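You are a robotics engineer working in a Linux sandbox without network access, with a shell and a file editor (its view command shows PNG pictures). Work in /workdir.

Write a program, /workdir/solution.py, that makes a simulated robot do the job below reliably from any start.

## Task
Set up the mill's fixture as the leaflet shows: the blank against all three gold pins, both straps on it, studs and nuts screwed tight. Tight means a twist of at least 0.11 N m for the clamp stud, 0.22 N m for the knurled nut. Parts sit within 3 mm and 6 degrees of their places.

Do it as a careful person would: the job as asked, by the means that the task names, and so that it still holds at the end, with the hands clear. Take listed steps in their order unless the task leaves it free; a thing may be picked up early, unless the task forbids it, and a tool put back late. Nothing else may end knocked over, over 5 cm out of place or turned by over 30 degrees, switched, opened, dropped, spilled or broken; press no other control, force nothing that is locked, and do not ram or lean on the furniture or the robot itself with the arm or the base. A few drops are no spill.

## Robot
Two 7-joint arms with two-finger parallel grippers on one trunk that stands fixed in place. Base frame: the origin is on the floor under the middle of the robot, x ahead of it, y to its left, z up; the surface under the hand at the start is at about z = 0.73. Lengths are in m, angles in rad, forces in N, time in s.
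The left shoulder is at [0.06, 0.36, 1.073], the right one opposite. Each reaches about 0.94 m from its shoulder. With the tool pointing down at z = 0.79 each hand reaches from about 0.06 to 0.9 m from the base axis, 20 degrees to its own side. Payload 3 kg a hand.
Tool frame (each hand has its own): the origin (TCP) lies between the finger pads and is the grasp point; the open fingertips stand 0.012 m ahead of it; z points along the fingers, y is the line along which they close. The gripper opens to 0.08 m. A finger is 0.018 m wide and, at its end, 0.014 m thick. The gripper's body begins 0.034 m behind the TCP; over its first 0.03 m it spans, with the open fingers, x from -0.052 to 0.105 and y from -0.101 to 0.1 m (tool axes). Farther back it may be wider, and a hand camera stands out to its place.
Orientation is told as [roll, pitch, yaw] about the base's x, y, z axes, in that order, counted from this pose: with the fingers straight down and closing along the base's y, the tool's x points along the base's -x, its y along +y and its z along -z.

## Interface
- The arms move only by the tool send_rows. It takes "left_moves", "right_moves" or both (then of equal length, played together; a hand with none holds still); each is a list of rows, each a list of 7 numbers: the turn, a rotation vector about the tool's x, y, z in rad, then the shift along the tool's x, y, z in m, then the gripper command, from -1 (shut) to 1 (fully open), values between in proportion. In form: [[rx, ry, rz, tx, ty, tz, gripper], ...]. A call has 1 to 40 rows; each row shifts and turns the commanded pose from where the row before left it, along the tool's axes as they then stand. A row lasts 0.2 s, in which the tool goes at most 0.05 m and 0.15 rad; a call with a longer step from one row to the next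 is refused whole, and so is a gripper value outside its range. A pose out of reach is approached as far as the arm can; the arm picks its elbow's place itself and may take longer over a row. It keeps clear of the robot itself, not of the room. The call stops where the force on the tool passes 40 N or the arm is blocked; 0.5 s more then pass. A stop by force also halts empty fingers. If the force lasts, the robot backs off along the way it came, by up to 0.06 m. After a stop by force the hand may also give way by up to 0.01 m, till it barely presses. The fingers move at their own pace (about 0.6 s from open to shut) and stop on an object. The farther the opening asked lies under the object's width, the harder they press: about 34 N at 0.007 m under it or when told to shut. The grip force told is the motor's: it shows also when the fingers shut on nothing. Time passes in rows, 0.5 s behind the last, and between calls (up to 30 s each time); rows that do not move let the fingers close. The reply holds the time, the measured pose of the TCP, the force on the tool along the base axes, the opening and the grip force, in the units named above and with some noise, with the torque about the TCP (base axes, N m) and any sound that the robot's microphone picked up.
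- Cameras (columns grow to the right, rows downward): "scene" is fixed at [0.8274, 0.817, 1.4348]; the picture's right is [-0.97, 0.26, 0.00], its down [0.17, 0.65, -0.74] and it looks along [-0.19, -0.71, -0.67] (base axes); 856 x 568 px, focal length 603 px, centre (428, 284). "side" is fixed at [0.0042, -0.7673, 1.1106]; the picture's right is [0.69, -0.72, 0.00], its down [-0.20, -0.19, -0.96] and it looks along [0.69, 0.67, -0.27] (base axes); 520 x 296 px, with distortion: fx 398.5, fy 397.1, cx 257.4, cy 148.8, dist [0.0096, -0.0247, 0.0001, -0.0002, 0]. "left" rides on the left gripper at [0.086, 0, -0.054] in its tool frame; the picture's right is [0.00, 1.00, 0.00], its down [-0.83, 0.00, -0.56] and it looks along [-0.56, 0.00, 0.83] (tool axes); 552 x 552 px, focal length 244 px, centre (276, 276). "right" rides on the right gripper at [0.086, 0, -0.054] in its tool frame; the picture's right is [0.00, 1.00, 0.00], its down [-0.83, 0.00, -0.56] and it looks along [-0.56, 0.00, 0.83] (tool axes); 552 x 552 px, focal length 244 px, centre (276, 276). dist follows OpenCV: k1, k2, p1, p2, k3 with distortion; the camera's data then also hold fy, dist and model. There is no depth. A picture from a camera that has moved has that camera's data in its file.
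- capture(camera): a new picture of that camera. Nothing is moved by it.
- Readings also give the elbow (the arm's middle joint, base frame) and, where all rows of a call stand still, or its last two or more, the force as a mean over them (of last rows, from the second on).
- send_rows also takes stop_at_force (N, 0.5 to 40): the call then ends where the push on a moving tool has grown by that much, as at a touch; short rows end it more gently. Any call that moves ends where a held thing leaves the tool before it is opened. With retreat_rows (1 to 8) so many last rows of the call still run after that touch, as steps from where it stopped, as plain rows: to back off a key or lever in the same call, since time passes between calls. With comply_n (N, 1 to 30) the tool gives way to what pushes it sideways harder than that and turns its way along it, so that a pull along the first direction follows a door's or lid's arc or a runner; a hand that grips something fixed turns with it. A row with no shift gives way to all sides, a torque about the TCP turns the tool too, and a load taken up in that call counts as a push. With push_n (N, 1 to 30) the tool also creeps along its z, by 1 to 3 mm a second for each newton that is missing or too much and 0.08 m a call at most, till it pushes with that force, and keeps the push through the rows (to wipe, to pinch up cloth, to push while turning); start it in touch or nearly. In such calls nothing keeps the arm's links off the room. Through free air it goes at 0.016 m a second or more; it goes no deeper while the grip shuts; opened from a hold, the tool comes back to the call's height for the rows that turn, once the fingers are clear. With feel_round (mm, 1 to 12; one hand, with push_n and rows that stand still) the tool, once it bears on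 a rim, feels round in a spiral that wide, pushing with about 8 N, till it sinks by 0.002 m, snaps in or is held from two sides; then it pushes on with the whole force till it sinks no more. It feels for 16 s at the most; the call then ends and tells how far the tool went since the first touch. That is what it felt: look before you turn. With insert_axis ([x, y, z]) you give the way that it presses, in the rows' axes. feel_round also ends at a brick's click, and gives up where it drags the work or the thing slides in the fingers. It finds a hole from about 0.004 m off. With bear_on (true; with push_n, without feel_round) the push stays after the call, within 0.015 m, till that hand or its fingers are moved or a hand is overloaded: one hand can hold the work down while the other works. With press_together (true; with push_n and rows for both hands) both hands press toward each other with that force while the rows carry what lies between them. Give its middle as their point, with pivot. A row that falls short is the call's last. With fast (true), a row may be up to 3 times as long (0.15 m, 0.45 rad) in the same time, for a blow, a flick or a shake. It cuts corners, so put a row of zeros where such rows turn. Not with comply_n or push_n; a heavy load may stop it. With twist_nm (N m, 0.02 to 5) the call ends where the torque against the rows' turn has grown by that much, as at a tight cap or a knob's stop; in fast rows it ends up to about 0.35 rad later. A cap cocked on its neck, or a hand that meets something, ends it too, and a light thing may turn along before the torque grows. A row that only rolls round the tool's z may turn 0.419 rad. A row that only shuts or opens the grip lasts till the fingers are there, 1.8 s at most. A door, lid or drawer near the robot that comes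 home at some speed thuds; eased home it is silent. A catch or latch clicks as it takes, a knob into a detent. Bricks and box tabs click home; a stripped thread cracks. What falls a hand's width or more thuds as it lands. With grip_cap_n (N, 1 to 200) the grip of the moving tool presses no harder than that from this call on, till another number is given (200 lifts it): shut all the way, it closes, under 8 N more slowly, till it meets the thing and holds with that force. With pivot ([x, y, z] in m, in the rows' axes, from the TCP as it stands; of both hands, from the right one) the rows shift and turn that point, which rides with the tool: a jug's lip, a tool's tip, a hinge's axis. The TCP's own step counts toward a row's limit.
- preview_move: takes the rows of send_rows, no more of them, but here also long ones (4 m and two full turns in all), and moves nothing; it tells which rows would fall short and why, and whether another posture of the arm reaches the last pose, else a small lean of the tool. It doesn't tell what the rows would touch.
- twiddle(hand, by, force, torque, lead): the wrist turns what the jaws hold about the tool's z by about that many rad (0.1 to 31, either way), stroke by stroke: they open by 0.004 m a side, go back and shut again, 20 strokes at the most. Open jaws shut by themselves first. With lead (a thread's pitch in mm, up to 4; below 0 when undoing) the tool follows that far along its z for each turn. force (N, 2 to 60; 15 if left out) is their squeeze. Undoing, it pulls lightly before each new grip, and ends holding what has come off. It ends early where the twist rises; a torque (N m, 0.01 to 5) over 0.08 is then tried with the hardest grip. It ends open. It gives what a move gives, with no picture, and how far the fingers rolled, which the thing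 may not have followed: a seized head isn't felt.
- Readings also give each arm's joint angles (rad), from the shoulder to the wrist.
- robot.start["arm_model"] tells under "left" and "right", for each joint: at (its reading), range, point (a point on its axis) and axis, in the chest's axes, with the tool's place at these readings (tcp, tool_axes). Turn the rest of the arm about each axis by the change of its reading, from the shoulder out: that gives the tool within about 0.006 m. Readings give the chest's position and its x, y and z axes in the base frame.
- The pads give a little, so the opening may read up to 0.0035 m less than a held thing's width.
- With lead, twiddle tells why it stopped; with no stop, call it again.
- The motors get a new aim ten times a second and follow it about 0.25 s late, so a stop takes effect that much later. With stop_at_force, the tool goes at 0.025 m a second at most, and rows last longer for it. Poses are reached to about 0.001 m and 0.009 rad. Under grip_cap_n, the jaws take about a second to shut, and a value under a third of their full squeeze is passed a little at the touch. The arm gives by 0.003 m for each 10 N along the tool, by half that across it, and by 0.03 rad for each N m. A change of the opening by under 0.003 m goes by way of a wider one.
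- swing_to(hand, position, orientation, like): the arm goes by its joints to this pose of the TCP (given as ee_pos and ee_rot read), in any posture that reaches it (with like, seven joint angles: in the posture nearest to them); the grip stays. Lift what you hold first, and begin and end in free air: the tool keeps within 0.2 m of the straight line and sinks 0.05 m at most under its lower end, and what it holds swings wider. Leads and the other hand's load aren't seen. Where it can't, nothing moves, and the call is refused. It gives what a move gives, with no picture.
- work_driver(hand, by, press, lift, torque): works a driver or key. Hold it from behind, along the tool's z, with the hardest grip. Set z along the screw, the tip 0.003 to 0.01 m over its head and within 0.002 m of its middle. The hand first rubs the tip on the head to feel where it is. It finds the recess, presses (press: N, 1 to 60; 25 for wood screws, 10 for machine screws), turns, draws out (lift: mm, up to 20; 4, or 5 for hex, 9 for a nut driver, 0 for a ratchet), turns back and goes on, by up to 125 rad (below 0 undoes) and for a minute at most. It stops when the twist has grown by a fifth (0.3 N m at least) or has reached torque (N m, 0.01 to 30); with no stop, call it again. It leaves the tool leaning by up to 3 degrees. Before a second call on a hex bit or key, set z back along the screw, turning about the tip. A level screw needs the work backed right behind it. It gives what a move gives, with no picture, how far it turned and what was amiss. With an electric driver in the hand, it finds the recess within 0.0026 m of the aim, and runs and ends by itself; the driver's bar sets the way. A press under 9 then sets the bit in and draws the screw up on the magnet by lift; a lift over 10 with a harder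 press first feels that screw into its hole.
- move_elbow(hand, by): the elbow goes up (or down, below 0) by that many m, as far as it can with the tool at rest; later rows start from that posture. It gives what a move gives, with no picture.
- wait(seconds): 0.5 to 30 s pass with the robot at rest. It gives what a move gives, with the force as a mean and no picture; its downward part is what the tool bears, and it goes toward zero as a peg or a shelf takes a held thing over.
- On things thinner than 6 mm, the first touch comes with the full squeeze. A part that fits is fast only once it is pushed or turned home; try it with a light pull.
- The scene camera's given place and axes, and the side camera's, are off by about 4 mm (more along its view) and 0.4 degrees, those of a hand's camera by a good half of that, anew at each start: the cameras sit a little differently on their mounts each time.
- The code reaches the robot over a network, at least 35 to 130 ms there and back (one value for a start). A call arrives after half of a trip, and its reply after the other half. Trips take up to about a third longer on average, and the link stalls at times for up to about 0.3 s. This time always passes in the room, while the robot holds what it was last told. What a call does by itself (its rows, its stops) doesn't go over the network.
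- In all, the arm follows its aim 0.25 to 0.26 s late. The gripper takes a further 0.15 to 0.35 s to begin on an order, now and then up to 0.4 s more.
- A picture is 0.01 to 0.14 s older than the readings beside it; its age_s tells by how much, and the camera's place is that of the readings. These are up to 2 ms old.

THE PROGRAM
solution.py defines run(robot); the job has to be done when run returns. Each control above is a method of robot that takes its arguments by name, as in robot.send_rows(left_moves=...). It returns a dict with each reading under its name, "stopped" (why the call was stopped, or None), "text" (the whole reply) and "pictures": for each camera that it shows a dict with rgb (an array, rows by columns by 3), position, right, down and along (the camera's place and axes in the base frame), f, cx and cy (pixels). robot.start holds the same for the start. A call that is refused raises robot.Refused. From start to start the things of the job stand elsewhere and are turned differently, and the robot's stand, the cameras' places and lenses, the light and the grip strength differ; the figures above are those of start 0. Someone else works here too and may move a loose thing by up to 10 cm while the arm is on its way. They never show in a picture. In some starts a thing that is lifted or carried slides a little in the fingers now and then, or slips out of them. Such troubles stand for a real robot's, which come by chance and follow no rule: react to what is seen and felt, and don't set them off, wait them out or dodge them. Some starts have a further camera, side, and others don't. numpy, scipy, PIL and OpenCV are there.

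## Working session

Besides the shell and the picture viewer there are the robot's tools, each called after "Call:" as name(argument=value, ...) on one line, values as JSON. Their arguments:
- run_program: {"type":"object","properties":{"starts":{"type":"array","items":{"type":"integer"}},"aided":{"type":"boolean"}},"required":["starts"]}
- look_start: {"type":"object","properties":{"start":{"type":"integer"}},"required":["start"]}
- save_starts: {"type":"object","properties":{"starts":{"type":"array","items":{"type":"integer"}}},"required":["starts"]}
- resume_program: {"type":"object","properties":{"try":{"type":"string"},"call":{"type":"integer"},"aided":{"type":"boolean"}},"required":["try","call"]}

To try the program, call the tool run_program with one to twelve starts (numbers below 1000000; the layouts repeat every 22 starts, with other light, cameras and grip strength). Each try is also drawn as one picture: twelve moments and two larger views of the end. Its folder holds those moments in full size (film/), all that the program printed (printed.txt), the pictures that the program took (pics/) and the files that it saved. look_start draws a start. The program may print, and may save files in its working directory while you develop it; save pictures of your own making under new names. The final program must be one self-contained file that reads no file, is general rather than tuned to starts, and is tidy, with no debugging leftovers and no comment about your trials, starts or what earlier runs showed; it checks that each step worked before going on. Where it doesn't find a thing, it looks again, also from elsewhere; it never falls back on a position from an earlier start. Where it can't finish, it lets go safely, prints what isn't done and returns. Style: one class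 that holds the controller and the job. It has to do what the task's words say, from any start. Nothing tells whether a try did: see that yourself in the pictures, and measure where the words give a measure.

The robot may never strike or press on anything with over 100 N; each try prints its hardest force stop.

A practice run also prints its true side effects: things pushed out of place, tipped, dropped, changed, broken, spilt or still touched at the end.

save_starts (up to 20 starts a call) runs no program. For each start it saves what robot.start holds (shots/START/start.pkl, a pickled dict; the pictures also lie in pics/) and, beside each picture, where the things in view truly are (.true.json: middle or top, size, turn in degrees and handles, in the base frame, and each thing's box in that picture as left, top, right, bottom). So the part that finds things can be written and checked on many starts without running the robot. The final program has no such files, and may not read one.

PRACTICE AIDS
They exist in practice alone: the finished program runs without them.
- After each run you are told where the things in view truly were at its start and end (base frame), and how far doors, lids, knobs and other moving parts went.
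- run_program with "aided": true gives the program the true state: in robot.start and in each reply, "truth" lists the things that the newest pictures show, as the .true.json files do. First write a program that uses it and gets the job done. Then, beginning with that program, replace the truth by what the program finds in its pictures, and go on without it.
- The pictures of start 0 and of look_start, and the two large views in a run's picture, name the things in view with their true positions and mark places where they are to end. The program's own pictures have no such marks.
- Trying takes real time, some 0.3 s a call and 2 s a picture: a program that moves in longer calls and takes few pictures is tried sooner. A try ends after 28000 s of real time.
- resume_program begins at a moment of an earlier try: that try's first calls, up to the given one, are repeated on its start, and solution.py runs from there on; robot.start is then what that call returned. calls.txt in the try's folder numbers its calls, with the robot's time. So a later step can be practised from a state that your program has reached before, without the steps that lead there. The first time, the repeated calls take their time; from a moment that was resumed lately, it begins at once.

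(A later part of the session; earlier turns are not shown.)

Call:
run_program(starts=[242,264,286,308,183,205,227,249,175,197,219,241])

```text
start 242: the program ran to its end; ended at 1512 s after 689 calls; force stops 0; side effects: none; picture: runs/031_start242/film.png
truly, at the start (base frame, m): rest button middle [0.514, 0.111, 0.743], turned 119.0 degrees; locating pin middle [0.56, 0.381, 0.738], turned -90.0 degrees; rest button middle [0.641, 0.494, 0.743], turned 75.0 degrees; locating pin middle [0.68, 0.354, 0.76], turned -90.0 degrees; rest button middle [0.78, 0.306, 0.743], turned -44.0 degrees; locating pin middle [0.623, 0.168, 0.752], turned -102.0 degrees; datum ball middle [0.825, 0.377, 0.755], turned -145.0 degrees; setting block middle [0.866, -0.13, 0.746], turned -122.0 degrees; flat blank middle [0.587, -0.131, 0.744], turned -172.0 degrees; heel post middle [0.789, 0.474, 0.757], turned -24.0 degrees; toe strap middle [0.568, -0.32, 0.737], turned -178.0 degrees; thick washer middle [0.78, -0.193, 0.752], turned -90.0 degrees; heel post middle [0.605, -0.049, 0.757], turned 176.0 degrees; toe strap middle [0.614, -0.469, 0.737], turned -129.0 degrees; thick washer middle [0.784, -0.262, 0.744], turned -90.0 degrees; clamp stud middle [0.732, 0.402, 0.782], turned -90.0 degrees
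truly, at the end (base frame, m): rest button middle [0.701, 0.079, 0.791], turned -128.0 degrees; locating pin middle [0.749, 0.06, 0.8], turned -36.0 degrees; rest button middle [0.715, -0.017, 0.791], turned 50.0 degrees; locating pin middle [0.731, 0.099, 0.8], turned -79.0 degrees; rest button middle [0.729, 0.078, 0.791], turned -118.0 degrees; locating pin middle [0.749, 0.0, 0.8], turned 113.0 degrees; datum ball middle [0.663, 0.106, 0.803], turned -145.0 degrees; setting block middle [0.663, -0.042, 0.796], turned -90.0 degrees; flat blank middle [0.715, 0.032, 0.818], turned -90.0 degrees; heel post middle [0.715, 0.157, 0.805], turned -70.0 degrees; toe strap middle [0.714, -0.062, 0.839], turned -90.0 degrees; thick washer middle [0.714, 0.123, 0.848], turned -99.0 degrees; heel post middle [0.715, -0.097, 0.805], turned -129.0 degrees; toe strap middle [0.714, 0.125, 0.839], turned 90.0 degrees; thick washer middle [0.715, -0.063, 0.848], turned -109.0 degrees; clamp stud middle [0.715, 0.123, 0.822], turned 38.0 degrees
A washer could not be taken; looking again.
The fixture is set up.

start 264: the program ran to its end; ended at 1377 s after 635 calls; force stops 1, the hardest at 40 N; side effects: none; picture: runs/031_start264/film.png
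truly, at the start (base frame, m): rest button middle [0.514, 0.111, 0.743], turned 119.0 degrees; locating pin middle [0.56, 0.381, 0.738], turned -90.0 degrees; rest button middle [0.641, 0.494, 0.743], turned 75.0 degrees; locating pin middle [0.68, 0.354, 0.76], turned -90.0 degrees; rest button middle [0.78, 0.306, 0.743], turned -44.0 degrees; locating pin middle [0.623, 0.168, 0.752], turned -102.0 degrees; datum ball middle [0.825, 0.377, 0.755], turned -145.0 degrees; setting block middle [0.866, -0.13, 0.746], turned -122.0 degrees; flat blank middle [0.587, -0.131, 0.744], turned -172.0 degrees; heel post middle [0.789, 0.474, 0.757], turned -24.0 degrees; toe strap middle [0.568, -0.32, 0.737], turned -178.0 degrees; thick washer middle [0.78, -0.193, 0.752], turned -90.0 degrees; heel post middle [0.605, -0.049, 0.757], turned 176.0 degrees; toe strap middle [0.614, -0.469, 0.737], turned -129.0 degrees; thick washer middle [0.784, -0.262, 0.744], turned -90.0 degrees; clamp stud middle [0.732, 0.402, 0.782], turned -90.0 degrees
truly, at the end (base frame, m): rest button middle [0.701, 0.078, 0.791], turned 40.0 degrees; locating pin middle [0.749, 0.06, 0.8], turned -20.0 degrees; rest button middle [0.715, -0.018, 0.791], turned 75.0 degrees; locating pin middle [0.731, 0.099, 0.8], turned -82.0 degrees; rest button middle [0.729, 0.078, 0.791], turned -109.0 degrees; locating pin middle [0.749, 0.0, 0.8], turned 114.0 degrees; datum ball middle [0.663, 0.105, 0.803], turned -134.0 degrees; setting block middle [0.663, -0.042, 0.796], turned -90.0 degrees; flat blank middle [0.715, 0.032, 0.818], turned 90.0 degrees; heel post middle [0.715, 0.157, 0.805], turned -54.0 degrees; toe strap middle [0.716, -0.062, 0.839], turned -90.0 degrees; thick washer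 middle [0.715, 0.123, 0.848], turned -92.0 degrees; heel post middle [0.715, -0.097, 0.805], turned -128.0 degrees; toe strap middle [0.714, 0.124, 0.839], turned 90.0 degrees; thick washer middle [0.715, -0.063, 0.848], turned -88.0 degrees; clamp stud middle [0.715, 0.123, 0.822], turned 29.0 degrees
A strap is not in its place; setting it right.
The fixture is set up.

start 286: the program ran to its end; ended at 1348 s after 632 calls; force stops 0; side effects: none; picture: runs/031_start286/film.png
truly, at the start (base frame, m): rest button middle [0.514, 0.111, 0.743], turned 119.0 degrees; locating pin middle [0.56, 0.38, 0.738], turned -91.0 degrees; rest button middle [0.641, 0.494, 0.743], turned 75.0 degrees; locating pin middle [0.68, 0.354, 0.76], turned -90.0 degrees; rest button middle [0.78, 0.306, 0.743], turned -44.0 degrees; locating pin middle [0.623, 0.168, 0.752], turned -102.0 degrees; datum ball middle [0.825, 0.376, 0.755], turned -145.0 degrees; setting block middle [0.866, -0.13, 0.746], turned -122.0 degrees; flat blank middle [0.587, -0.132, 0.744], turned -172.0 degrees; heel post middle [0.789, 0.474, 0.757], turned -24.0 degrees; toe strap middle [0.568, -0.321, 0.737], turned -178.0 degrees; thick washer middle [0.78, -0.193, 0.752], turned -90.0 degrees; heel post middle [0.605, -0.05, 0.757], turned 176.0 degrees; toe strap middle [0.614, -0.469, 0.737], turned -129.0 degrees; thick washer middle [0.784, -0.262, 0.744], turned -90.0 degrees; clamp stud middle [0.732, 0.402, 0.782], turned -90.0 degrees
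truly, at the end (base frame, m): rest button middle [0.701, 0.078, 0.791], turned 45.0 degrees; locating pin middle [0.749, 0.06, 0.8], turned -42.0 degrees; rest button middle [0.715, -0.018, 0.791], turned 69.0 degrees; locating pin middle [0.731, 0.099, 0.8], turned -80.0 degrees; locating pin middle [0.749, 0.0, 0.8], turned 114.0 degrees; datum ball middle [0.663, 0.105, 0.803], turned -142.0 degrees; setting block middle [0.663, -0.042, 0.796], turned -90.0 degrees; flat blank middle [0.716, 0.032, 0.818], turned -91.0 degrees; heel post middle [0.715, 0.157, 0.805], turned -58.0 degrees; toe strap middle [0.714, -0.064, 0.839], turned -90.0 degrees; thick washer middle [0.715, 0.123, 0.848], turned -95.0 degrees; heel post middle [0.715, -0.097, 0.805], turned -127.0 degrees; toe strap middle [0.715, 0.124, 0.839], turned 90.0 degrees; thick washer middle [0.715, -0.063, 0.848], turned -95.0 degrees; clamp stud middle [0.715, 0.123, 0.822], turned 26.0 degrees; knurled nut middle [0.715, -0.063, 0.861], turned 96.0 degrees
The fixture is set up.

start 308: the program ran to its end; ended at 1516 s after 691 calls; force stops 1, the hardest at 40 N; side effects: none; picture: runs/031_start308/film.png
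truly, at the start (base frame, m): rest button middle [0.514, 0.111, 0.743], turned 119.0 degrees; locating pin middle [0.56, 0.38, 0.738], turned -91.0 degrees; rest button middle [0.641, 0.494, 0.743], turned 75.0 degrees; locating pin middle [0.68, 0.354, 0.76], turned -90.0 degrees; rest button middle [0.78, 0.306, 0.743], turned -44.0 degrees; locating pin middle [0.623, 0.168, 0.752], turned -102.0 degrees; datum ball middle [0.825, 0.376, 0.755], turned -145.0 degrees; setting block middle [0.866, -0.13, 0.746], turned -122.0 degrees; flat blank middle [0.587, -0.132, 0.744], turned -172.0 degrees; heel post middle [0.789, 0.474, 0.757], turned -24.0 degrees; toe strap middle [0.568, -0.321, 0.737], turned -178.0 degrees; thick washer middle [0.78, -0.193, 0.752], turned -90.0 degrees; heel post middle [0.605, -0.05, 0.757], turned 176.0 degrees; toe strap middle [0.614, -0.469, 0.737], turned -129.0 degrees; thick washer middle [0.784, -0.262, 0.744], turned -90.0 degrees; clamp stud middle [0.732, 0.402, 0.782], turned -90.0 degrees
truly, at the end (base frame, m): rest button middle [0.701, 0.078, 0.791], turned 37.0 degrees; locating pin middle [0.749, 0.06, 0.8], turned 114.0 degrees; rest button middle [0.715, -0.018, 0.791], turned 46.0 degrees; locating pin middle [0.731, 0.099, 0.8], turned -85.0 degrees; rest button middle [0.729, 0.078, 0.791], turned -110.0 degrees; locating pin middle [0.749, 0.0, 0.8], turned 111.0 degrees; datum ball middle [0.663, 0.105, 0.803], turned -123.0 degrees; setting block middle [0.663, -0.042, 0.796], turned 90.0 degrees; flat blank middle [0.716, 0.031, 0.818], turned 90.0 degrees; heel post middle [0.715, 0.157, 0.805], turned -67.0 degrees; toe strap middle [0.715, -0.064, 0.839], turned -90.0 degrees; heel post middle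 [0.715, -0.097, 0.805], turned -126.0 degrees; toe strap middle [0.716, 0.125, 0.839], turned 89.0 degrees; thick washer middle [0.715, -0.063, 0.848], turned -97.0 degrees; clamp stud middle [0.715, -0.063, 0.822], turned 36.0 degrees; knurled nut middle [0.715, -0.063, 0.861], turned 98.0 degrees
A nut was set down for a new grip.
The fixture is set up.

start 183: the program ran to its end; ended at 1414 s after 642 calls; force stops 0; side effects: none; picture: runs/031_start183/film.png
truly, at the start (base frame, m): rest button middle [0.651, 0.295, 0.739], turned 1.0 degrees; locating pin middle [0.616, 0.548, 0.752], turned -153.0 degrees; rest button middle [0.778, 0.348, 0.743], turned 24.0 degrees; locating pin middle [0.63, 0.454, 0.76], turned -90.0 degrees; rest button middle [0.501, 0.542, 0.743], turned -169.0 degrees; locating pin middle [0.63, 0.406, 0.76], turned -90.0 degrees; datum ball middle [0.471, 0.237, 0.755], turned -137.0 degrees; setting block middle [0.795, -0.2, 0.741], turned -134.0 degrees; flat blank middle [0.543, -0.047, 0.744], turned 169.0 degrees; heel post middle [0.53, 0.439, 0.757], turned -179.0 degrees; toe strap middle [0.631, -0.301, 0.737], turned -162.0 degrees; thick washer middle [0.73, -0.093, 0.752], turned -90.0 degrees; heel post middle [0.559, 0.215, 0.757], turned -17.0 degrees; toe strap middle [0.509, -0.342, 0.737], turned -48.0 degrees; thick washer middle [0.73, -0.139, 0.752], turned -90.0 degrees; clamp stud middle [0.682, 0.502, 0.782], turned -90.0 degrees
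truly, at the end (base frame, m): rest button middle [0.651, 0.178, 0.791], turned 28.0 degrees; locating pin middle [0.699, 0.1, 0.8], turned 123.0 degrees; rest button middle [0.665, 0.082, 0.791], turned 169.0 degrees; locating pin middle [0.681, 0.199, 0.8], turned -124.0 degrees; rest button middle [0.679, 0.178, 0.791], turned 137.0 degrees; locating pin middle [0.699, 0.16, 0.8], turned -73.0 degrees; datum ball middle [0.613, 0.205, 0.803], turned -158.0 degrees; setting block middle [0.613, 0.058, 0.796], turned 90.0 degrees; flat blank middle [0.666, 0.131, 0.818], turned 90.0 degrees; heel post middle [0.665, 0.003, 0.805], turned 98.0 degrees; toe strap middle [0.666, 0.222, 0.839], turned 90.0 degrees; thick washer middle [0.665, 0.223, 0.848], turned 59.0 degrees; heel post middle [0.665, 0.257, 0.805], turned 52.0 degrees; toe strap middle [0.665, 0.037, 0.839], turned -90.0 degrees; thick washer middle [0.665, 0.037, 0.848], turned -93.0 degrees; clamp stud middle [0.665, 0.037, 0.822], turned 9.0 degrees
The fixture is set up.

start 205: the program ran to its end; ended at 1498 s after 679 calls; force stops 0; side effects: none; picture: runs/031_start205/film.png
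truly, at the start (base frame, m): rest button middle [0.651, 0.295, 0.739], turned 1.0 degrees; locating pin middle [0.616, 0.548, 0.752], turned -153.0 degrees; rest button middle [0.778, 0.348, 0.743], turned 24.0 degrees; locating pin middle [0.63, 0.454, 0.76], turned -90.0 degrees; rest button middle [0.501, 0.542, 0.743], turned -169.0 degrees; locating pin middle [0.63, 0.406, 0.76], turned -90.0 degrees; datum ball middle [0.471, 0.237, 0.755], turned -137.0 degrees; setting block middle [0.795, -0.2, 0.741], turned -134.0 degrees; flat blank middle [0.543, -0.047, 0.744], turned 169.0 degrees; heel post middle [0.53, 0.439, 0.757], turned -179.0 degrees; toe strap middle [0.631, -0.301, 0.737], turned -162.0 degrees; thick washer middle [0.73, -0.093, 0.752], turned -90.0 degrees; heel post middle [0.559, 0.215, 0.757], turned -17.0 degrees; toe strap middle [0.509, -0.342, 0.737], turned -48.0 degrees; thick washer middle [0.73, -0.139, 0.752], turned -90.0 degrees; clamp stud middle [0.682, 0.502, 0.782], turned -90.0 degrees
truly, at the end (base frame, m): rest button middle [0.651, 0.178, 0.791], turned 1.0 degrees; locating pin middle [0.699, 0.1, 0.8], turned 121.0 degrees; rest button middle [0.665, 0.082, 0.791], turned 169.0 degrees; locating pin middle [0.681, 0.199, 0.8], turned -101.0 degrees; rest button middle [0.679, 0.178, 0.791], turned 175.0 degrees; locating pin middle [0.699, 0.16, 0.8], turned -73.0 degrees; datum ball middle [0.613, 0.205, 0.803], turned -151.0 degrees; setting block middle [0.613, 0.058, 0.796], turned 90.0 degrees; flat blank middle [0.667, 0.132, 0.818], turned 90.0 degrees; heel post middle [0.665, 0.003, 0.805], turned 105.0 degrees; toe strap middle [0.665, 0.223, 0.839], turned 89.0 degrees; heel post middle [0.665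, 0.257, 0.805], turned 55.0 degrees; toe strap middle [0.665, 0.037, 0.839], turned -90.0 degrees; thick washer middle [0.665, 0.037, 0.848], turned -108.0 degrees; clamp stud middle [0.665, 0.223, 0.822], turned 39.0 degrees; knurled nut middle [0.665, 0.037, 0.861], turned 65.0 degrees
A nut was lost from the fingers.
The fixture is set up.

start 227: the program ran to its end; ended at 1160 s after 552 calls; force stops 0; side effects: none; picture: runs/031_start227/film.png
truly, at the start (base frame, m): rest button middle [0.651, 0.295, 0.739], turned 1.0 degrees; locating pin middle [0.616, 0.548, 0.752], turned -153.0 degrees; rest button middle [0.778, 0.348, 0.743], turned 24.0 degrees; locating pin middle [0.63, 0.454, 0.76], turned -90.0 degrees; rest button middle [0.501, 0.542, 0.743], turned -169.0 degrees; locating pin middle [0.63, 0.406, 0.76], turned -90.0 degrees; datum ball middle [0.471, 0.237, 0.755], turned -137.0 degrees; setting block middle [0.795, -0.2, 0.741], turned -134.0 degrees; flat blank middle [0.543, -0.047, 0.744], turned 169.0 degrees; heel post middle [0.53, 0.439, 0.757], turned -179.0 degrees; toe strap middle [0.631, -0.301, 0.737], turned -162.0 degrees; thick washer middle [0.73, -0.093, 0.752], turned -90.0 degrees; heel post middle [0.559, 0.215, 0.757], turned -17.0 degrees; toe strap middle [0.509, -0.342, 0.737], turned -48.0 degrees; thick washer middle [0.73, -0.139, 0.752], turned -90.0 degrees; clamp stud middle [0.682, 0.502, 0.782], turned -90.0 degrees
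truly, at the end (base frame, m): rest button middle [0.651, 0.178, 0.791], turned 21.0 degrees; locating pin middle [0.699, 0.1, 0.8], turned 124.0 degrees; rest button middle [0.665, 0.082, 0.791], turned 167.0 degrees; locating pin middle [0.681, 0.199, 0.8], turned -111.0 degrees; rest button middle [0.679, 0.178, 0.791], turned 157.0 degrees; locating pin middle [0.699, 0.16, 0.8], turned -33.0 degrees; datum ball middle [0.613, 0.205, 0.803], turned 180.0 degrees; setting block middle [0.613, 0.058, 0.796], turned 90.0 degrees; flat blank middle [0.667, 0.131, 0.818], turned 90.0 degrees; heel post middle [0.665, 0.003, 0.805], turned 104.0 degrees; toe strap middle [0.666, 0.222, 0.839], turned 90.0 degrees; thick washer middle [0.757, 0.02, 0.732], turned -37.0 degrees; heel post middle [0.665, 0.257, 0.805], turned 52.0 degrees; toe strap middle [0.665, 0.037, 0.839], turned -90.0 degrees; thick washer middle [0.665, 0.037, 0.848], turned -108.0 degrees; clamp stud middle [0.665, 0.223, 0.822], turned 41.0 degrees
A blank is not in its place; setting it right.
A washer has shifted in the fingers.
A washer was lost from the fingers.
Not finished: no grip takes a washer to its place. Still loose: nut, nut, washer.

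start 249: the program ran to its end; ended at 1640 s after 726 calls; force stops 0; side effects: none; picture: runs/031_start249/film.png
truly, at the start (base frame, m): rest button middle [0.651, 0.295, 0.739], turned 1.0 degrees; locating pin middle [0.615, 0.548, 0.752], turned -153.0 degrees; rest button middle [0.778, 0.348, 0.743], turned 24.0 degrees; locating pin middle [0.63, 0.454, 0.76], turned -90.0 degrees; rest button middle [0.501, 0.542, 0.743], turned -169.0 degrees; locating pin middle [0.63, 0.406, 0.76], turned -90.0 degrees; datum ball middle [0.471, 0.237, 0.755], turned -137.0 degrees; setting block middle [0.795, -0.199, 0.741], turned -134.0 degrees; flat blank middle [0.543, -0.047, 0.744], turned 169.0 degrees; heel post middle [0.53, 0.439, 0.757], turned -179.0 degrees; toe strap middle [0.631, -0.301, 0.737], turned -162.0 degrees; thick washer middle [0.73, -0.093, 0.752], turned -90.0 degrees; heel post middle [0.559, 0.215, 0.757], turned -17.0 degrees; toe strap middle [0.509, -0.342, 0.737], turned -48.0 degrees; thick washer middle [0.73, -0.139, 0.752], turned -90.0 degrees; clamp stud middle [0.682, 0.502, 0.782], turned -90.0 degrees
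truly, at the end (base frame, m): locating pin middle [0.699, 0.1, 0.8], turned 101.0 degrees; locating pin middle [0.681, 0.2, 0.8], turned -101.0 degrees; rest button middle [0.679, 0.178, 0.791], turned 168.0 degrees; locating pin middle [0.699, 0.16, 0.8], turned -63.0 degrees; datum ball middle [0.613, 0.205, 0.803], turned -153.0 degrees; setting block middle [0.613, 0.058, 0.796], turned 90.0 degrees; flat blank middle [0.666, 0.132, 0.818], turned 90.0 degrees; heel post middle [0.665, 0.003, 0.805], turned 96.0 degrees; toe strap middle [0.664, 0.222, 0.839], turned 90.0 degrees; thick washer middle [0.665, 0.037, 0.848], turned -84.0 degrees; heel post middle [0.665, 0.257, 0.805], turned 55.0 degrees; toe strap middle [0.665, 0.036, 0.839], turned -90.0 degrees; thick washer middle [0.665, 0.223, 0.848], turned 176.0 degrees; clamp stud middle [0.665, 0.037, 0.822], turned 26.0 degrees; knurled nut middle [0.665, 0.037, 0.861], turned 54.0 degrees; clamp stud middle [0.665, 0.223, 0.822], turned 34.0 degrees
A post was lost from the fingers.
A block was set down for a new grip.
A strap has shifted in the fingers.
A strap was set down for a new grip.
A strap could not be taken; looking again.
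The fixture is set up.

start 175: the program ran to its end; ended at 1498 s after 675 calls; force stops 0; side effects: none; picture: runs/031_start175/film.png
truly, at the start (base frame, m): rest button middle [0.58, 0.283, 0.743], turned -137.0 degrees; locating pin middle [0.49, 0.369, 0.752], turned -3.0 degrees; rest button middle [0.763, 0.544, 0.743], turned -11.0 degrees; locating pin middle [0.63, 0.454, 0.76], turned -90.0 degrees; rest button middle [0.645, 0.594, 0.743], turned -130.0 degrees; locating pin middle [0.681, 0.294, 0.752], turned 88.0 degrees; datum ball middle [0.568, 0.58, 0.755], turned 10.0 degrees; setting block middle [0.767, 0.018, 0.746], turned -117.0 degrees; flat blank middle [0.536, -0.017, 0.744], turned 51.0 degrees; heel post middle [0.507, 0.121, 0.757], turned 46.0 degrees; toe strap middle [0.578, -0.152, 0.737], turned -12.0 degrees; thick washer middle [0.73, -0.093, 0.752], turned -90.0 degrees; heel post middle [0.536, 0.335, 0.757], turned -13.0 degrees; toe strap middle [0.554, -0.239, 0.737], turned -150.0 degrees; thick washer middle [0.734, -0.155, 0.749], turned -92.0 degrees; clamp stud middle [0.682, 0.502, 0.782], turned -90.0 degrees
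truly, at the end (base frame, m): rest button middle [0.679, 0.178, 0.791], turned -161.0 degrees; locating pin middle [0.699, 0.16, 0.8], turned -42.0 degrees; rest button middle [0.651, 0.178, 0.791], turned -131.0 degrees; locating pin middle [0.681, 0.199, 0.8], turned -99.0 degrees; rest button middle [0.665, 0.082, 0.791], turned -12.0 degrees; locating pin middle [0.699, 0.1, 0.8], turned 60.0 degrees; datum ball middle [0.613, 0.205, 0.803], turned 34.0 degrees; setting block middle [0.613, 0.058, 0.796], turned -90.0 degrees; flat blank middle [0.666, 0.132, 0.818], turned 90.0 degrees; heel post middle [0.665, 0.257, 0.805], turned 150.0 degrees; toe strap middle [0.666, 0.225, 0.839], turned 90.0 degrees; heel post middle [0.665, 0.003, 0.805], turned -85.0 degrees; toe strap middle [0.665, 0.038, 0.839], turned -90.0 degrees; thick washer middle [0.665, 0.037, 0.848], turned -96.0 degrees; clamp stud middle [0.665, 0.037, 0.822], turned 9.0 degrees; knurled nut middle [0.665, 0.037, 0.861], turned 149.0 degrees
A strap could not be taken; looking again.
A washer could not be taken; looking again.
A nut was lost from the fingers.
The fixture is set up.

start 197: the program ran to its end; ended at 1413 s after 641 calls; force stops 1, the hardest at 40 N; side effects: none; picture: runs/031_start197/film.png
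truly, at the start (base frame, m): rest button middle [0.58, 0.283, 0.743], turned -137.0 degrees; locating pin middle [0.49, 0.369, 0.752], turned -3.0 degrees; rest button middle [0.763, 0.544, 0.743], turned -11.0 degrees; locating pin middle [0.63, 0.454, 0.76], turned -90.0 degrees; rest button middle [0.645, 0.594, 0.743], turned -130.0 degrees; locating pin middle [0.681, 0.294, 0.752], turned 88.0 degrees; datum ball middle [0.568, 0.58, 0.755], turned 10.0 degrees; setting block middle [0.767, 0.018, 0.746], turned -117.0 degrees; flat blank middle [0.536, -0.018, 0.744], turned 51.0 degrees; heel post middle [0.507, 0.121, 0.757], turned 46.0 degrees; toe strap middle [0.578, -0.152, 0.737], turned -12.0 degrees; thick washer middle [0.73, -0.093, 0.752], turned -90.0 degrees; heel post middle [0.536, 0.335, 0.757], turned -13.0 degrees; toe strap middle [0.554, -0.24, 0.737], turned -150.0 degrees; thick washer middle [0.734, -0.155, 0.749], turned -92.0 degrees; clamp stud middle [0.682, 0.502, 0.782], turned -90.0 degrees
truly, at the end (base frame, m): rest button middle [0.679, 0.178, 0.791], turned -161.0 degrees; locating pin middle [0.7, 0.16, 0.801], turned -57.0 degrees; rest button middle [0.651, 0.178, 0.791], turned -103.0 degrees; locating pin middle [0.681, 0.199, 0.8], turned -101.0 degrees; rest button middle [0.665, 0.082, 0.791], turned -61.0 degrees; locating pin middle [0.699, 0.1, 0.8], turned 81.0 degrees; datum ball middle [0.613, 0.205, 0.803], turned -26.0 degrees; setting block middle [0.613, 0.058, 0.796], turned -90.0 degrees; flat blank middle [0.667, 0.131, 0.818], turned 90.0 degrees; heel post middle [0.665, 0.257, 0.805], turned 146.0 degrees; toe strap middle [0.664, 0.221, 0.839], turned 90.0 degrees; thick washer middle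 [0.665, 0.223, 0.848], turned 60.0 degrees; heel post middle [0.665, 0.003, 0.805], turned -80.0 degrees; toe strap middle [0.665, 0.037, 0.839], turned -90.0 degrees; thick washer middle [0.665, 0.037, 0.848], turned -16.0 degrees; clamp stud middle [0.665, 0.037, 0.822], turned 19.0 degrees
A blank is not in its place; setting it right.
A blank is not in its place; setting it right.
The fixture is set up.

start 219: the program ran to its end; ended at 1471 s after 692 calls; force stops 0; side effects: none; picture: runs/031_start219/film.png
truly, at the start (base frame, m): rest button middle [0.58, 0.283, 0.743], turned -137.0 degrees; locating pin middle [0.49, 0.369, 0.752], turned -3.0 degrees; rest button middle [0.763, 0.544, 0.743], turned -11.0 degrees; locating pin middle [0.63, 0.454, 0.76], turned -90.0 degrees; rest button middle [0.645, 0.594, 0.743], turned -130.0 degrees; locating pin middle [0.681, 0.294, 0.752], turned 88.0 degrees; datum ball middle [0.568, 0.58, 0.755], turned 10.0 degrees; setting block middle [0.767, 0.018, 0.746], turned -117.0 degrees; flat blank middle [0.536, -0.018, 0.744], turned 51.0 degrees; heel post middle [0.507, 0.121, 0.757], turned 46.0 degrees; toe strap middle [0.578, -0.152, 0.737], turned -12.0 degrees; thick washer middle [0.73, -0.093, 0.752], turned -90.0 degrees; heel post middle [0.536, 0.335, 0.757], turned -13.0 degrees; toe strap middle [0.554, -0.24, 0.737], turned -150.0 degrees; thick washer middle [0.734, -0.155, 0.749], turned -92.0 degrees; clamp stud middle [0.682, 0.502, 0.782], turned -90.0 degrees
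truly, at the end (base frame, m): rest button middle [0.679, 0.178, 0.791], turned -156.0 degrees; locating pin middle [0.699, 0.16, 0.8], turned -37.0 degrees; rest button middle [0.665, 0.082, 0.791], turned 58.0 degrees; locating pin middle [0.681, 0.199, 0.8], turned -101.0 degrees; rest button middle [0.651, 0.178, 0.791], turned 17.0 degrees; locating pin middle [0.699, 0.1, 0.8], turned 79.0 degrees; datum ball middle [0.613, 0.205, 0.803], turned 0.0 degrees; setting block middle [0.613, 0.058, 0.796], turned -89.0 degrees; flat blank middle [0.666, 0.132, 0.818], turned 90.0 degrees; heel post middle [0.665, 0.257, 0.805], turned 146.0 degrees; toe strap middle [0.664, 0.225, 0.839], turned 90.0 degrees; heel post middle [0.665, 0.003, 0.805], turned -86.0 degrees; toe strap middle [0.665, 0.039, 0.839], turned -90.0 degrees; thick washer middle [0.665, 0.037, 0.848], turned -107.0 degrees; clamp stud middle [0.665, 0.223, 0.822], turned 40.0 degrees; knurled nut middle [0.665, 0.037, 0.861], turned 36.0 degrees
A button could not be taken; looking again.
A button was lost from the fingers.
A blank has shifted in the fingers.
A blank was set down for a new grip.
The fixture is set up.

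start 241: the program ran to its end; ended at 1238 s after 567 calls; force stops 0; side effects: none; picture: runs/031_start241/film.png
truly, at the start (base frame, m): rest button middle [0.58, 0.283, 0.743], turned -137.0 degrees; locating pin middle [0.49, 0.369, 0.752], turned -3.0 degrees; rest button middle [0.763, 0.544, 0.743], turned -11.0 degrees; locating pin middle [0.63, 0.454, 0.76], turned -90.0 degrees; rest button middle [0.645, 0.594, 0.743], turned -130.0 degrees; locating pin middle [0.681, 0.294, 0.752], turned 88.0 degrees; datum ball middle [0.568, 0.58, 0.755], turned 10.0 degrees; setting block middle [0.767, 0.018, 0.746], turned -117.0 degrees; flat blank middle [0.536, -0.018, 0.744], turned 51.0 degrees; heel post middle [0.507, 0.121, 0.757], turned 46.0 degrees; toe strap middle [0.578, -0.152, 0.737], turned -12.0 degrees; thick washer middle [0.73, -0.093, 0.752], turned -90.0 degrees; heel post middle [0.536, 0.335, 0.757], turned -13.0 degrees; toe strap middle [0.554, -0.24, 0.737], turned -150.0 degrees; thick washer middle [0.734, -0.155, 0.749], turned -92.0 degrees; clamp stud middle [0.682, 0.502, 0.782], turned -90.0 degrees
truly, at the end (base frame, m): rest button middle [0.679, 0.178, 0.791], turned -157.0 degrees; locating pin middle [0.699, 0.16, 0.8], turned -47.0 degrees; rest button middle [0.651, 0.178, 0.791], turned -109.0 degrees; locating pin middle [0.681, 0.199, 0.8], turned -101.0 degrees; rest button middle [0.665, 0.082, 0.791], turned -133.0 degrees; locating pin middle [0.699, 0.1, 0.8], turned 79.0 degrees; datum ball middle [0.613, 0.205, 0.803], turned -5.0 degrees; setting block middle [0.613, 0.058, 0.796], turned -90.0 degrees; flat blank middle [0.666, 0.132, 0.818], turned 90.0 degrees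; heel post middle [0.665, 0.257, 0.805], turned 154.0 degrees; toe strap middle [0.666, 0.223, 0.839], turned 90.0 degrees; thick washer middle [0.665, 0.223, 0.848], turned 60.0 degrees; heel post middle [0.665, 0.003, 0.805], turned -80.0 degrees; toe strap middle [0.666, 0.038, 0.839], turned -90.0 degrees; thick washer middle [0.665, 0.037, 0.848], turned -108.0 degrees; clamp stud middle [0.665, 0.223, 0.822], turned 39.0 degrees
The fixture is set up.
```

```bash
cd /workdir/runs/031_start227; tail -40 log.txt | cut -c1-260; ls | tail -20; echo; cd ../031_start197; grep -n "MOVE blank" -A75 log.txt | cut -c1-240 | head -120
```

```text
 511 1071.5  1530   74 down [-0.33 -0.25  0.04] [0.9, -0.2, 0.1]
 512 1072.6  1531   74 gripped 25.10 26 [0.2, 0.9, 0.4] 25.20
 513 1074.4  1533   74 lifted 25.10 [-0.1, 0.2, 0.1]
 514 1078.3  1538   75   travel right [665.73  36.56 899.84] z [790 801 876 897] err [-1.23  0.44 -0.24] [ 0.37 -0.26 -0.05] [ 0.81  0.75 -0.3   1.44  0.24  0.98 -0.94]
 515 1078.3  1540   75 held washer edges 0.55 0.62 shift [-0.27 -0.02 -0.4 ] turn 0.06 w 25.10 
 518 1081.6  1545   75 touch 6.56 [-0.26  0.81] [0.7, -0.7, -0.3]
 521 1085.6  1549   75 placed washer 1 edges [ 0.71  0.39 -0.03] off [0.15 0.12 1.61] -0.00
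 521 1085.6  1549   75 MOVE washer left final risk 0.66 grasp 0.28 26 [1.22 0.   9.39] tilts [10. 10.] from [730.21 -92.89 750.65] to [665.2  222.79 846.65] shift [0. 0. 0.]
 522 1090.5  1553   75   travel right [ 400.   -500.   1050.65] z [ 920  943  968  993 1018 1043] err [-0.9   1.1   0.05] [-0.3  0.  -0.4] [ 0.29 -0.67 -0.63  2.64 -0.43  1.11 -0.03]
 523 1091.7  1554   75 elbow right [ 0.02 -0.58 -0.39  2.65 -0.25  1.05 -0.18]
 524 1100.7  1561   75   travel left [729.21 -92.2  815.05] z [1051 1030 1009  987  963  939  914  902  902  902] err [-1.41 -0.7   4.25] [-0.88 -0.06 -0.16] [ 0.35  1.13  0.4   1.06 -0.45  0.85 -2.97]
 525 1101.8  1562   75 elbow left [ 0.45  1.1   0.24  1.07 -0.27  0.83 -3.04]
 526 1101.8  1563   75 hover washer score 0.72 moved [ 0.17 -0.46 -0.  ] 0.49
 528 1105.0  1566   75 down [ 1.33 -1.83 -1.15] [0.7, -1.0, 0.4]
 529 1106.0  1567   75 gripped 25.10 26 [0.4, 0.3, -0.3] 25.30
 530 1107.8  1569   75 lifted 25.10 [0.1, -0.4, -0.3]
 531 1113.7  1577   75   travel left [664.36 223.55 896.75] z [832 831 833 835 864 879 898] err [0.04 1.15 0.25] [ 0.07 -0.19 -0.19] [ 0.56  0.5  -0.34  1.87  0.01  0.9  -0.97]
 532 1113.7  1579   75 held washer edges 0.57 0.57 shift [-0.06 -0.03 -0.05] turn 0.01 w 25.00 
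 535 1115.8  1583   75    .. send_rows {'stop_at_force': 8} | stopped in row 1 (left hand): the force on the tool changed by as much as was asked; the commanded pose now lies on the row's line, as far along as the tool got
 535 1117.3  1583   75 touch 12.48 [ 0.64 -0.23] [-0.8, 0.3, 0.2]
 536 1117.3  1595   75    .. send_rows {'push_n': 8, 'feel_round': 3, 'insert_axis': [-0.1770615292930118, -0.008857678476296385, 0.98415992418734]} | the left tool went since the first touch: [0.0005, -0.0003, -0.0006] stopped in row 2 (left hand): it sank an
 536 1121.7  1595   75 felt 11.58 [ 0.74 -0.83] [-1.8, 1.0, -0.1]
 538 1125.2  1600   75   travel left [664.36 223.63 896.72] z [898] err [ 0.54 -0.33  0.28] [ 0.08 -0.18 -0.29] [ 0.55  0.5  -0.32  1.86 -0.    0.9  -0.96]
 539 1125.2  1602   75 held washer edges 0.05 0.41 shift [-11.1   -0.     6.12] turn 18.15 w 24.40 SLID
 539 1125.2  1602   75 SET DOWN washer [730.21 -92.89 750.65]
 540 1129.2  1610   75   travel left [ 741.37 -101.15  801.7 ] z [904 896 870 852 826 825 823] err [ 23.63 131.15  24.9 ] [ 13.15 -10.1   91.73] [ 0.43  1.37  0.07  0.44 -0.12  1.46 -2.35]
 540 1129.2  1610   76 SET DOWN washer [730.21 -92.89 750.65]
 541 1130.5  1613   76   travel left [ 741.37 -101.15  801.7 ] z [826 825 821] err [ 22.63 128.45  24.5 ] [12.28 -9.42 89.  ] [ 0.44  1.38  0.07  0.44 -0.12  1.47 -2.37]
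 541 1130.5  1613   76 SET DOWN washer [730.21 -92.89 750.65]
 542 1131.8  1615   76   travel left [ 741.37 -101.15  801.7 ] z [825 824 821] err [ 18.93 121.15  25.1 ] [11.75 -8.99 82.81] [ 0.45  1.35  0.05  0.47 -0.09  1.45 -2.43]
 542 1131.8  1615   76 LOST washer
 545 1143.9  1625   76   travel left [754.74  27.16 859.28] z [881 878 876 874 872 870 867 865 865 865] err [ 0.66 -0.76  0.62] [0.28 0.02 2.01] [ 0.75  1.05 -0.51  1.09  0.49  1.12  1.11]
 546 1145.4  1627   76 elbow left [ 0.46  0.97 -0.03  1.11  0.02  1.06  1.3 ]
 548 1149.3  1631   76   travel left [757.48  12.71 859.28] z [865 865 865 865] err [0.82 0.59 0.42] [ 0.5  -0.58  0.81] [ 0.36  1.02  0.18  1.03 -0.18  1.1   0.08]
 550 1153.3  1635   76   travel left [744.3    6.2  883.65] z [884 884 884 884] err [0.8  0.7  0.05] [ 0.22 -0.45  1.31] [ 0.25  0.97  0.38  1.1  -0.35  1.12 -1.12]
 551 1153.3  1637   76 search washer [1.01]
 551 1153.3  1637   76 inspect washer [746.61  18.13 760.65] 0.05 -> 1.01 [756.16  19.85 733.15] tilt 0 strays []
 551 1153.3  1638   77 DRAG washer None
 551 1153.3  1638   77 TROUBLE no grip takes a washer to its place
 552 1159.5  1642   77   travel left [ 400.    500.   1050.65] z [ 897  914  945  975 1006 1034] err [-3.2  -1.2   1.75] [-0.   0.2  0.5] [-0.49 -0.56  0.09  2.66  0.06  1.03 -0.43]
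0526_hover_washer.pkl
0526_hover_washer.png
0532_held_washer.pkl
0532_held_washer.png
0539_held_washer.pkl
0539_held_washer.png
0547_survey.pkl
0547_survey.png
0549_survey.pkl
0549_survey.png
0551_cp.z
0551_survey.pkl
0551_survey.png
calls.txt
film
film.png
log.txt
pics
printed.txt
solution.py

255: 329  724.4  1082   63 MOVE blank right final risk 0.16 grasp 0.08 50 [ 0.    0.   22.33] tilts [0. 0.] from [536.49 -17.91 729.76] to [666.   130.88 803.76] shift [-8.69  2.33  0.  ]
256- 330  729.8  1087   63   travel left [ 400.    500.   1049.76] z [ 960  982 1003 1022 1039] err [-0.7   0.7   1.14] [ 0.2 -0.2 -0.2] [-0.13 -0.56 -0.25  2.66 -0.15  1.03 -0.27]
257- 331  734.6  1091   63   travel right [536.49 -17.91 807.09] z [1050  997  945  894  842] err [ 0.11  0.51 -0.39] [-0.13 -0.15 -0.28] [ 0.29  0.57  0.32  2.06 -0.33  0.56 -0.04]
258- 332  734.6  1093   63 hover blank score 0.87 moved [1.27 0.22 0.  ] 1.43
259- 334  738.0  1096   63 down [0.04 0.39 0.41] [0.1, 0.6, -1.0]
260- 335  739.3  1098   63 gripped 49.80 50 [0.5, -1.0, 0.1] 30.80
261- 338  743.0  1104   63 lifted 49.80 [0.2, 0.1, -4.6]
262- 339  747.3  1112   63   travel right [663.07 127.68 869.79] z [855 852 855 871] err [0.03 0.12 1.81] [ 0.   -0.2   0.12] [ 0.43  1.03  0.42  1.05 -0.39  1.14 -0.73]
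263- 340  748.5  1113   63 elbow right [ 0.51  1.    0.28  1.06 -0.26  1.12 -0.79]
264- 341  748.5  1116   64 held blank edges 0.50 0.53 shift [ 0.51 -0.04 -0.46] turn 0.10 w 49.80 
265- 344  751.0  1123   64    .. send_rows {'stop_at_force': 4} | stopped in row 2 (right hand): the force on the tool changed by as much as was asked; the commanded pose now lies on the row's line, as far along as the tool got
266- 344  753.0  1123   64 touch 0.17 [-0.62  0.03] [-0.4, -0.4, -2.3]
267- 345  753.0  1128   64    .. send_rows {'stop_at_force': 5} | stopped in row 8 (right hand): the force on the tool changed by as much as was asked; the commanded pose now lies on the row's line, as far along as the tool got
268- 345  755.2  1128   64 slid pos [666.7 127.5 826.8] q7 -0.79 F [-1.0, -0.2, -3.3] T [0.02, 0.05, 0.04] w 49.8 grip 30.80 stopped in row 8 (right hand): the force on the tool changed by as much as was asked; the commanded pose now lies o
269- 347  756.1  1133   64    .. send_rows {'stop_at_force': 5} | stopped in row 6 (right hand): the force on the tool changed by as much as was asked; the commanded pose now lies on the row's line, as far along as the tool got
270- 347  757.9  1133   64 slid pos [664.3 131.7 826.5] q7 -0.78 F [1.3, 0.4, -3.1] T [0.04, 0.0, 0.0] w 49.8 grip 30.90 stopped in row 6 (right hand): the force on the tool changed by as much as was asked; the commanded pose now lies on th
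271- 348  758.8  1135   64 creep [1.16 2.3  0.  ] 2.83
272- 349  759.7  1137   64 creep [0.86 1.5  0.  ] 2.83
273- 350  760.6  1139   64 creep [0.66 1.4  0.  ] -5.17
274- 351  761.5  1140   64 creep [0.96 0.2  0.  ] 3.83
275- 352  762.4  1142   64 creep [0.46 0.5  0.  ] -4.17
276- 353  763.2  1144   64 creep [0.66 0.5  0.  ] -4.17
277- 354  764.3  1147   64 creep [0.36 0.1  0.  ] 3.83
278- 355  765.2  1149   64 creep [-0.04 -0.4   0.  ] 3.83
279- 356  766.1  1151   64 creep [ 0.06 -0.5   0.  ] -4.17
280- 357  767.0  1153   64 creep [-0.54 -0.    0.  ] 4.83
281- 361  777.4  1164   64   travel right [ 400.   -500.   1049.76] z [ 896  910  938  966  994 1022 1050] err [-0.1   0.5  -3.66] [ 0.7  0.2 -0. ] [-0.29 -0.53 -0.09  2.66 -0.05  1.02 -0.35]
282- 362  781.5  1169   64   travel left [670.61 137.18 925.39] z [1051 1019  988  957  925] err [-0.41  0.22  1.01] [-0.08  0.06 -0.16] [ 0.25  0.47  0.11  1.81 -0.07  0.87  1.33]
283- 364  785.3  1174   64   travel left [673.3  128.12 925.39] z [926 926 926 925] err [ 0.7  -0.82 -0.49] [ 0.28 -0.11  0.44] [ 0.08  0.51  0.31  1.77 -0.2   0.89  0.13]
284- 366  789.4  1179   64   travel left [665.29 123.11 925.39] z [925 925 925 925] err [-0.49 -0.51 -0.59] [ 0.17 -0.32 -0.16] [-0.1   0.53  0.53  1.8  -0.34  0.9  -1.08]
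285- 367  789.4  1180   65 placed blank 3 edges [0.69] off [ 0.56 -1.49 -0.  ] -0.38
286- 367  789.4  1180   65 gaps [-1.35 -0.96  0.98]
287- 367  789.4  1181   65 RESEAT blank True
288- 368  794.8  1185   65   travel left [ 400.    500.   1049.76] z [ 925  955  984 1011 1035] err [0.2  0.5  1.64] [ 0.6 -0.2  0.2] [-0.64 -0.56  0.24  2.65  0.14  1.03 -0.51]
289- 369  800.0  1189   65   travel right [666.55 129.39 878.42] z [1046 1018  990  962  934  906  896] err [-0.85 -0.39  1.98] [-0.   -0.2   0.04] [ 0.52  1.    0.28  1.03 -0.26  1.13 -0.78]
290- 370  800.0  1190   65 hover blank score 0.80 moved [ 0.65 -0.05 -0.  ] 0.79
291- 372  803.5  1193   65 down [ 0.41 -1.14  0.28] [-0.4, -0.4, 1.6]
292- 373  803.5  1198   65    .. send_rows {'grip_cap_n': 200} | stops so far: 1, the hardest at 40 N stopped in row 1 (right hand): the force on the tool passed its limit at 40 N (the readings are from after the stop); the commanded pose i
293- 373  805.3  1198   65 gripped 50.10 50 [-1.2, -1.0, 0.1] 30.90
294- 375  806.1  1204   65    .. send_rows {'stop_at_force': 5} | stops so far: 1, the hardest at 40 N stopped in row 6 (right hand): the force on the tool changed by as much as was asked; the commanded pose now lies on the row's line, as f
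295- 375  807.9  1204   65 slid pos [665.6 129.2 822.9] q7 -0.79 F [-0.3, -0.6, 0.2] T [-0.06, 0.0, -0.03] w 49.8 grip 30.60 stopped in row 6 (right hand): the force on the tool changed by as much as was asked; the commanded pose now lies o
296- 377  808.7  1209   65    .. send_rows {'stop_at_force': 5} | stops so far: 1, the hardest at 40 N stopped in row 4 (right hand): the force on the tool changed by as much as was asked; the commanded pose now lies on the row's line, as f
297- 377  810.2  1209   65 slid pos [664.1 131.1 823.1] q7 -0.78 F [-2.0, 0.4, 0.5] T [-0.07, 0.05, -0.02] w 50.2 grip 30.60 stopped in row 4 (right hand): the force on the tool changed by as much as was asked; the commanded pose now lies o
298- 378  811.1  1211   65 creep [-0.45  1.5   0.  ] 0.80
299- 379  812.0  1212   65 creep [-0.45  1.5   0.  ] 2.80
300- 380  812.8  1214   65 creep [0.15 1.3  0.  ] 2.80
301- 381  813.7  1216   65 creep [0.25 0.6  0.  ] 2.80
302- 382  814.7  1218   65 creep [0.25 0.6  0.  ] -6.20
303- 383  815.5  1220   65 creep [-0.15  0.1   0.  ] -6.21
304- 384  816.4  1221   65 creep [-0.35  0.1   0.  ] 0.79
305- 385  817.2  1223   65 creep [-0.05 -0.    0.  ] 2.80
306- 387  821.6  1229   65 gaps [-1.35 -0.96  0.98]
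307- 388  826.9  1233   65   travel right [ 400.   -500.   1049.76] z [ 896  907  935  964  993 1022 1050] err [-2.8  -2.   -0.06] [ 0.2 -0.3  0.2] [-0.3  -0.55 -0.1   2.66 -0.06  1.02 -0.35]
308- 389  831.0  1237   65   travel left [670.61 137.18 925.39] z [1051 1020  988  957  925] err [-1.21  0.92  1.21] [ 0.45 -0.57  0.04] [-0.18  0.54  0.59  1.8  -0.38  0.91  1.53]
309- 391  835.1  1242   65   travel left [673.3  128.12 925.39] z [926 926 926 926] err [ 0.8   0.18 -1.09] [0.54 0.01 0.14] [-0.34  0.67  0.82  1.75 -0.58  0.99  0.35]
310- 392  836.8  1243   65 elbow left [ 0.17  0.5   0.22  1.77 -0.14  0.89  0.09]
311- 394  840.8  1248   65   travel left [665.29 123.11 925.39] z [925 925 925 925] err [ 1.41 -0.21 -1.29] [ 0.26 -0.43  0.04] [-0.02  0.52  0.44  1.8  -0.28  0.89 -1.11]
312- 395  840.8  1250   66 placed blank 3 edges [0.65] off [-1.04 -0.55 -0.  ] -0.59
313- 395  840.8  1250   66 gaps [0.14 0.76 0.11]
314- 395  840.8  1250   66 RESEAT blank True
315- 396  846.2  1255   66   travel left [ 400.    500.   1049.76] z [ 925  955  984 1011 1035] err [-0.8   0.1  -0.56] [0.5 0.  0. ] [-0.51 -0.55  0.12  2.66  0.07  1.02 -0.45]
316- 397  851.5  1259   66   travel right [664.95 130.34 878.42] z [1050 1021  993  964  936  907  896] err [ 2.15  0.56 -0.32] [ 0.4  -0.01  0.01] [ 0.52  1.02  0.28  1.01 -0.26  1.14 -0.78]
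317- 398  851.5  1261   66 hover blank score 0.80 moved [ 0.72  0.18 -0.  ] 0.80
318- 400  854.9  1264   66 down [ 1.23 -0.32  0.98] [-0.3, 0.2, 0.8]
319- 401  856.8  1269   66 gripped 49.90 50 [-4.7, 0.1, 0.4] 31.00
320- 403  857.6  1276   66    .. send_rows {'stop_at_force': 5} | stops so far: 1, the hardest at 40 N stopped in row 6 (right hand): the force on the tool changed by as much as was asked; the commanded pose now lies on the row's line, as f
321- 403  859.5  1276   66 slid pos [667.1 129.6 823.9] q7 -0.79 F [0.3, 0.3, -0.3] T [0.03, -0.02, 0.01] w 49.9 grip 30.90 stopped in row 6 (right hand): the force on the tool changed by as much as was asked; the commanded pose now lies on
322- 405  861.1  1284   66    .. send_rows {'stop_at_force': 5} | stops so far: 1, the hardest at 40 N stopped in row 10 (right hand): the force on the tool changed by as much as was asked; the commanded pose now lies on the row's line, as 
323- 405  863.7  1284   66 slid pos [665.5 133.8 824.2] q7 -0.78 F [-0.4, -1.7, 0.1] T [-0.05, -0.02, -0.05] w 49.9 grip 30.00 stopped in row 10 (right hand): the force on the tool changed by as much as was asked; the commanded pose now lie
324- 406  864.6  1286   66 creep [ 1.86 -0.3   0.  ] 2.83
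325- 407  865.4  1288   66 creep [0.66 0.4  0.  ] -6.17
326- 408  866.3  1289   66 creep [1.56 0.2  0.  ] 2.83
327- 409  867.2  1291   66 creep [1.16 0.5  0.  ] 2.83
328- 410  868.0  1293   66 creep [ 0.26 -0.    0.  ] -6.17
329- 411  868.9  1295   66 creep [ 0.26 -0.1   0.  ] -6.17
330- 412  869.8  1297   66 creep [ 0.46 -0.1   0.  ] 0.83
```

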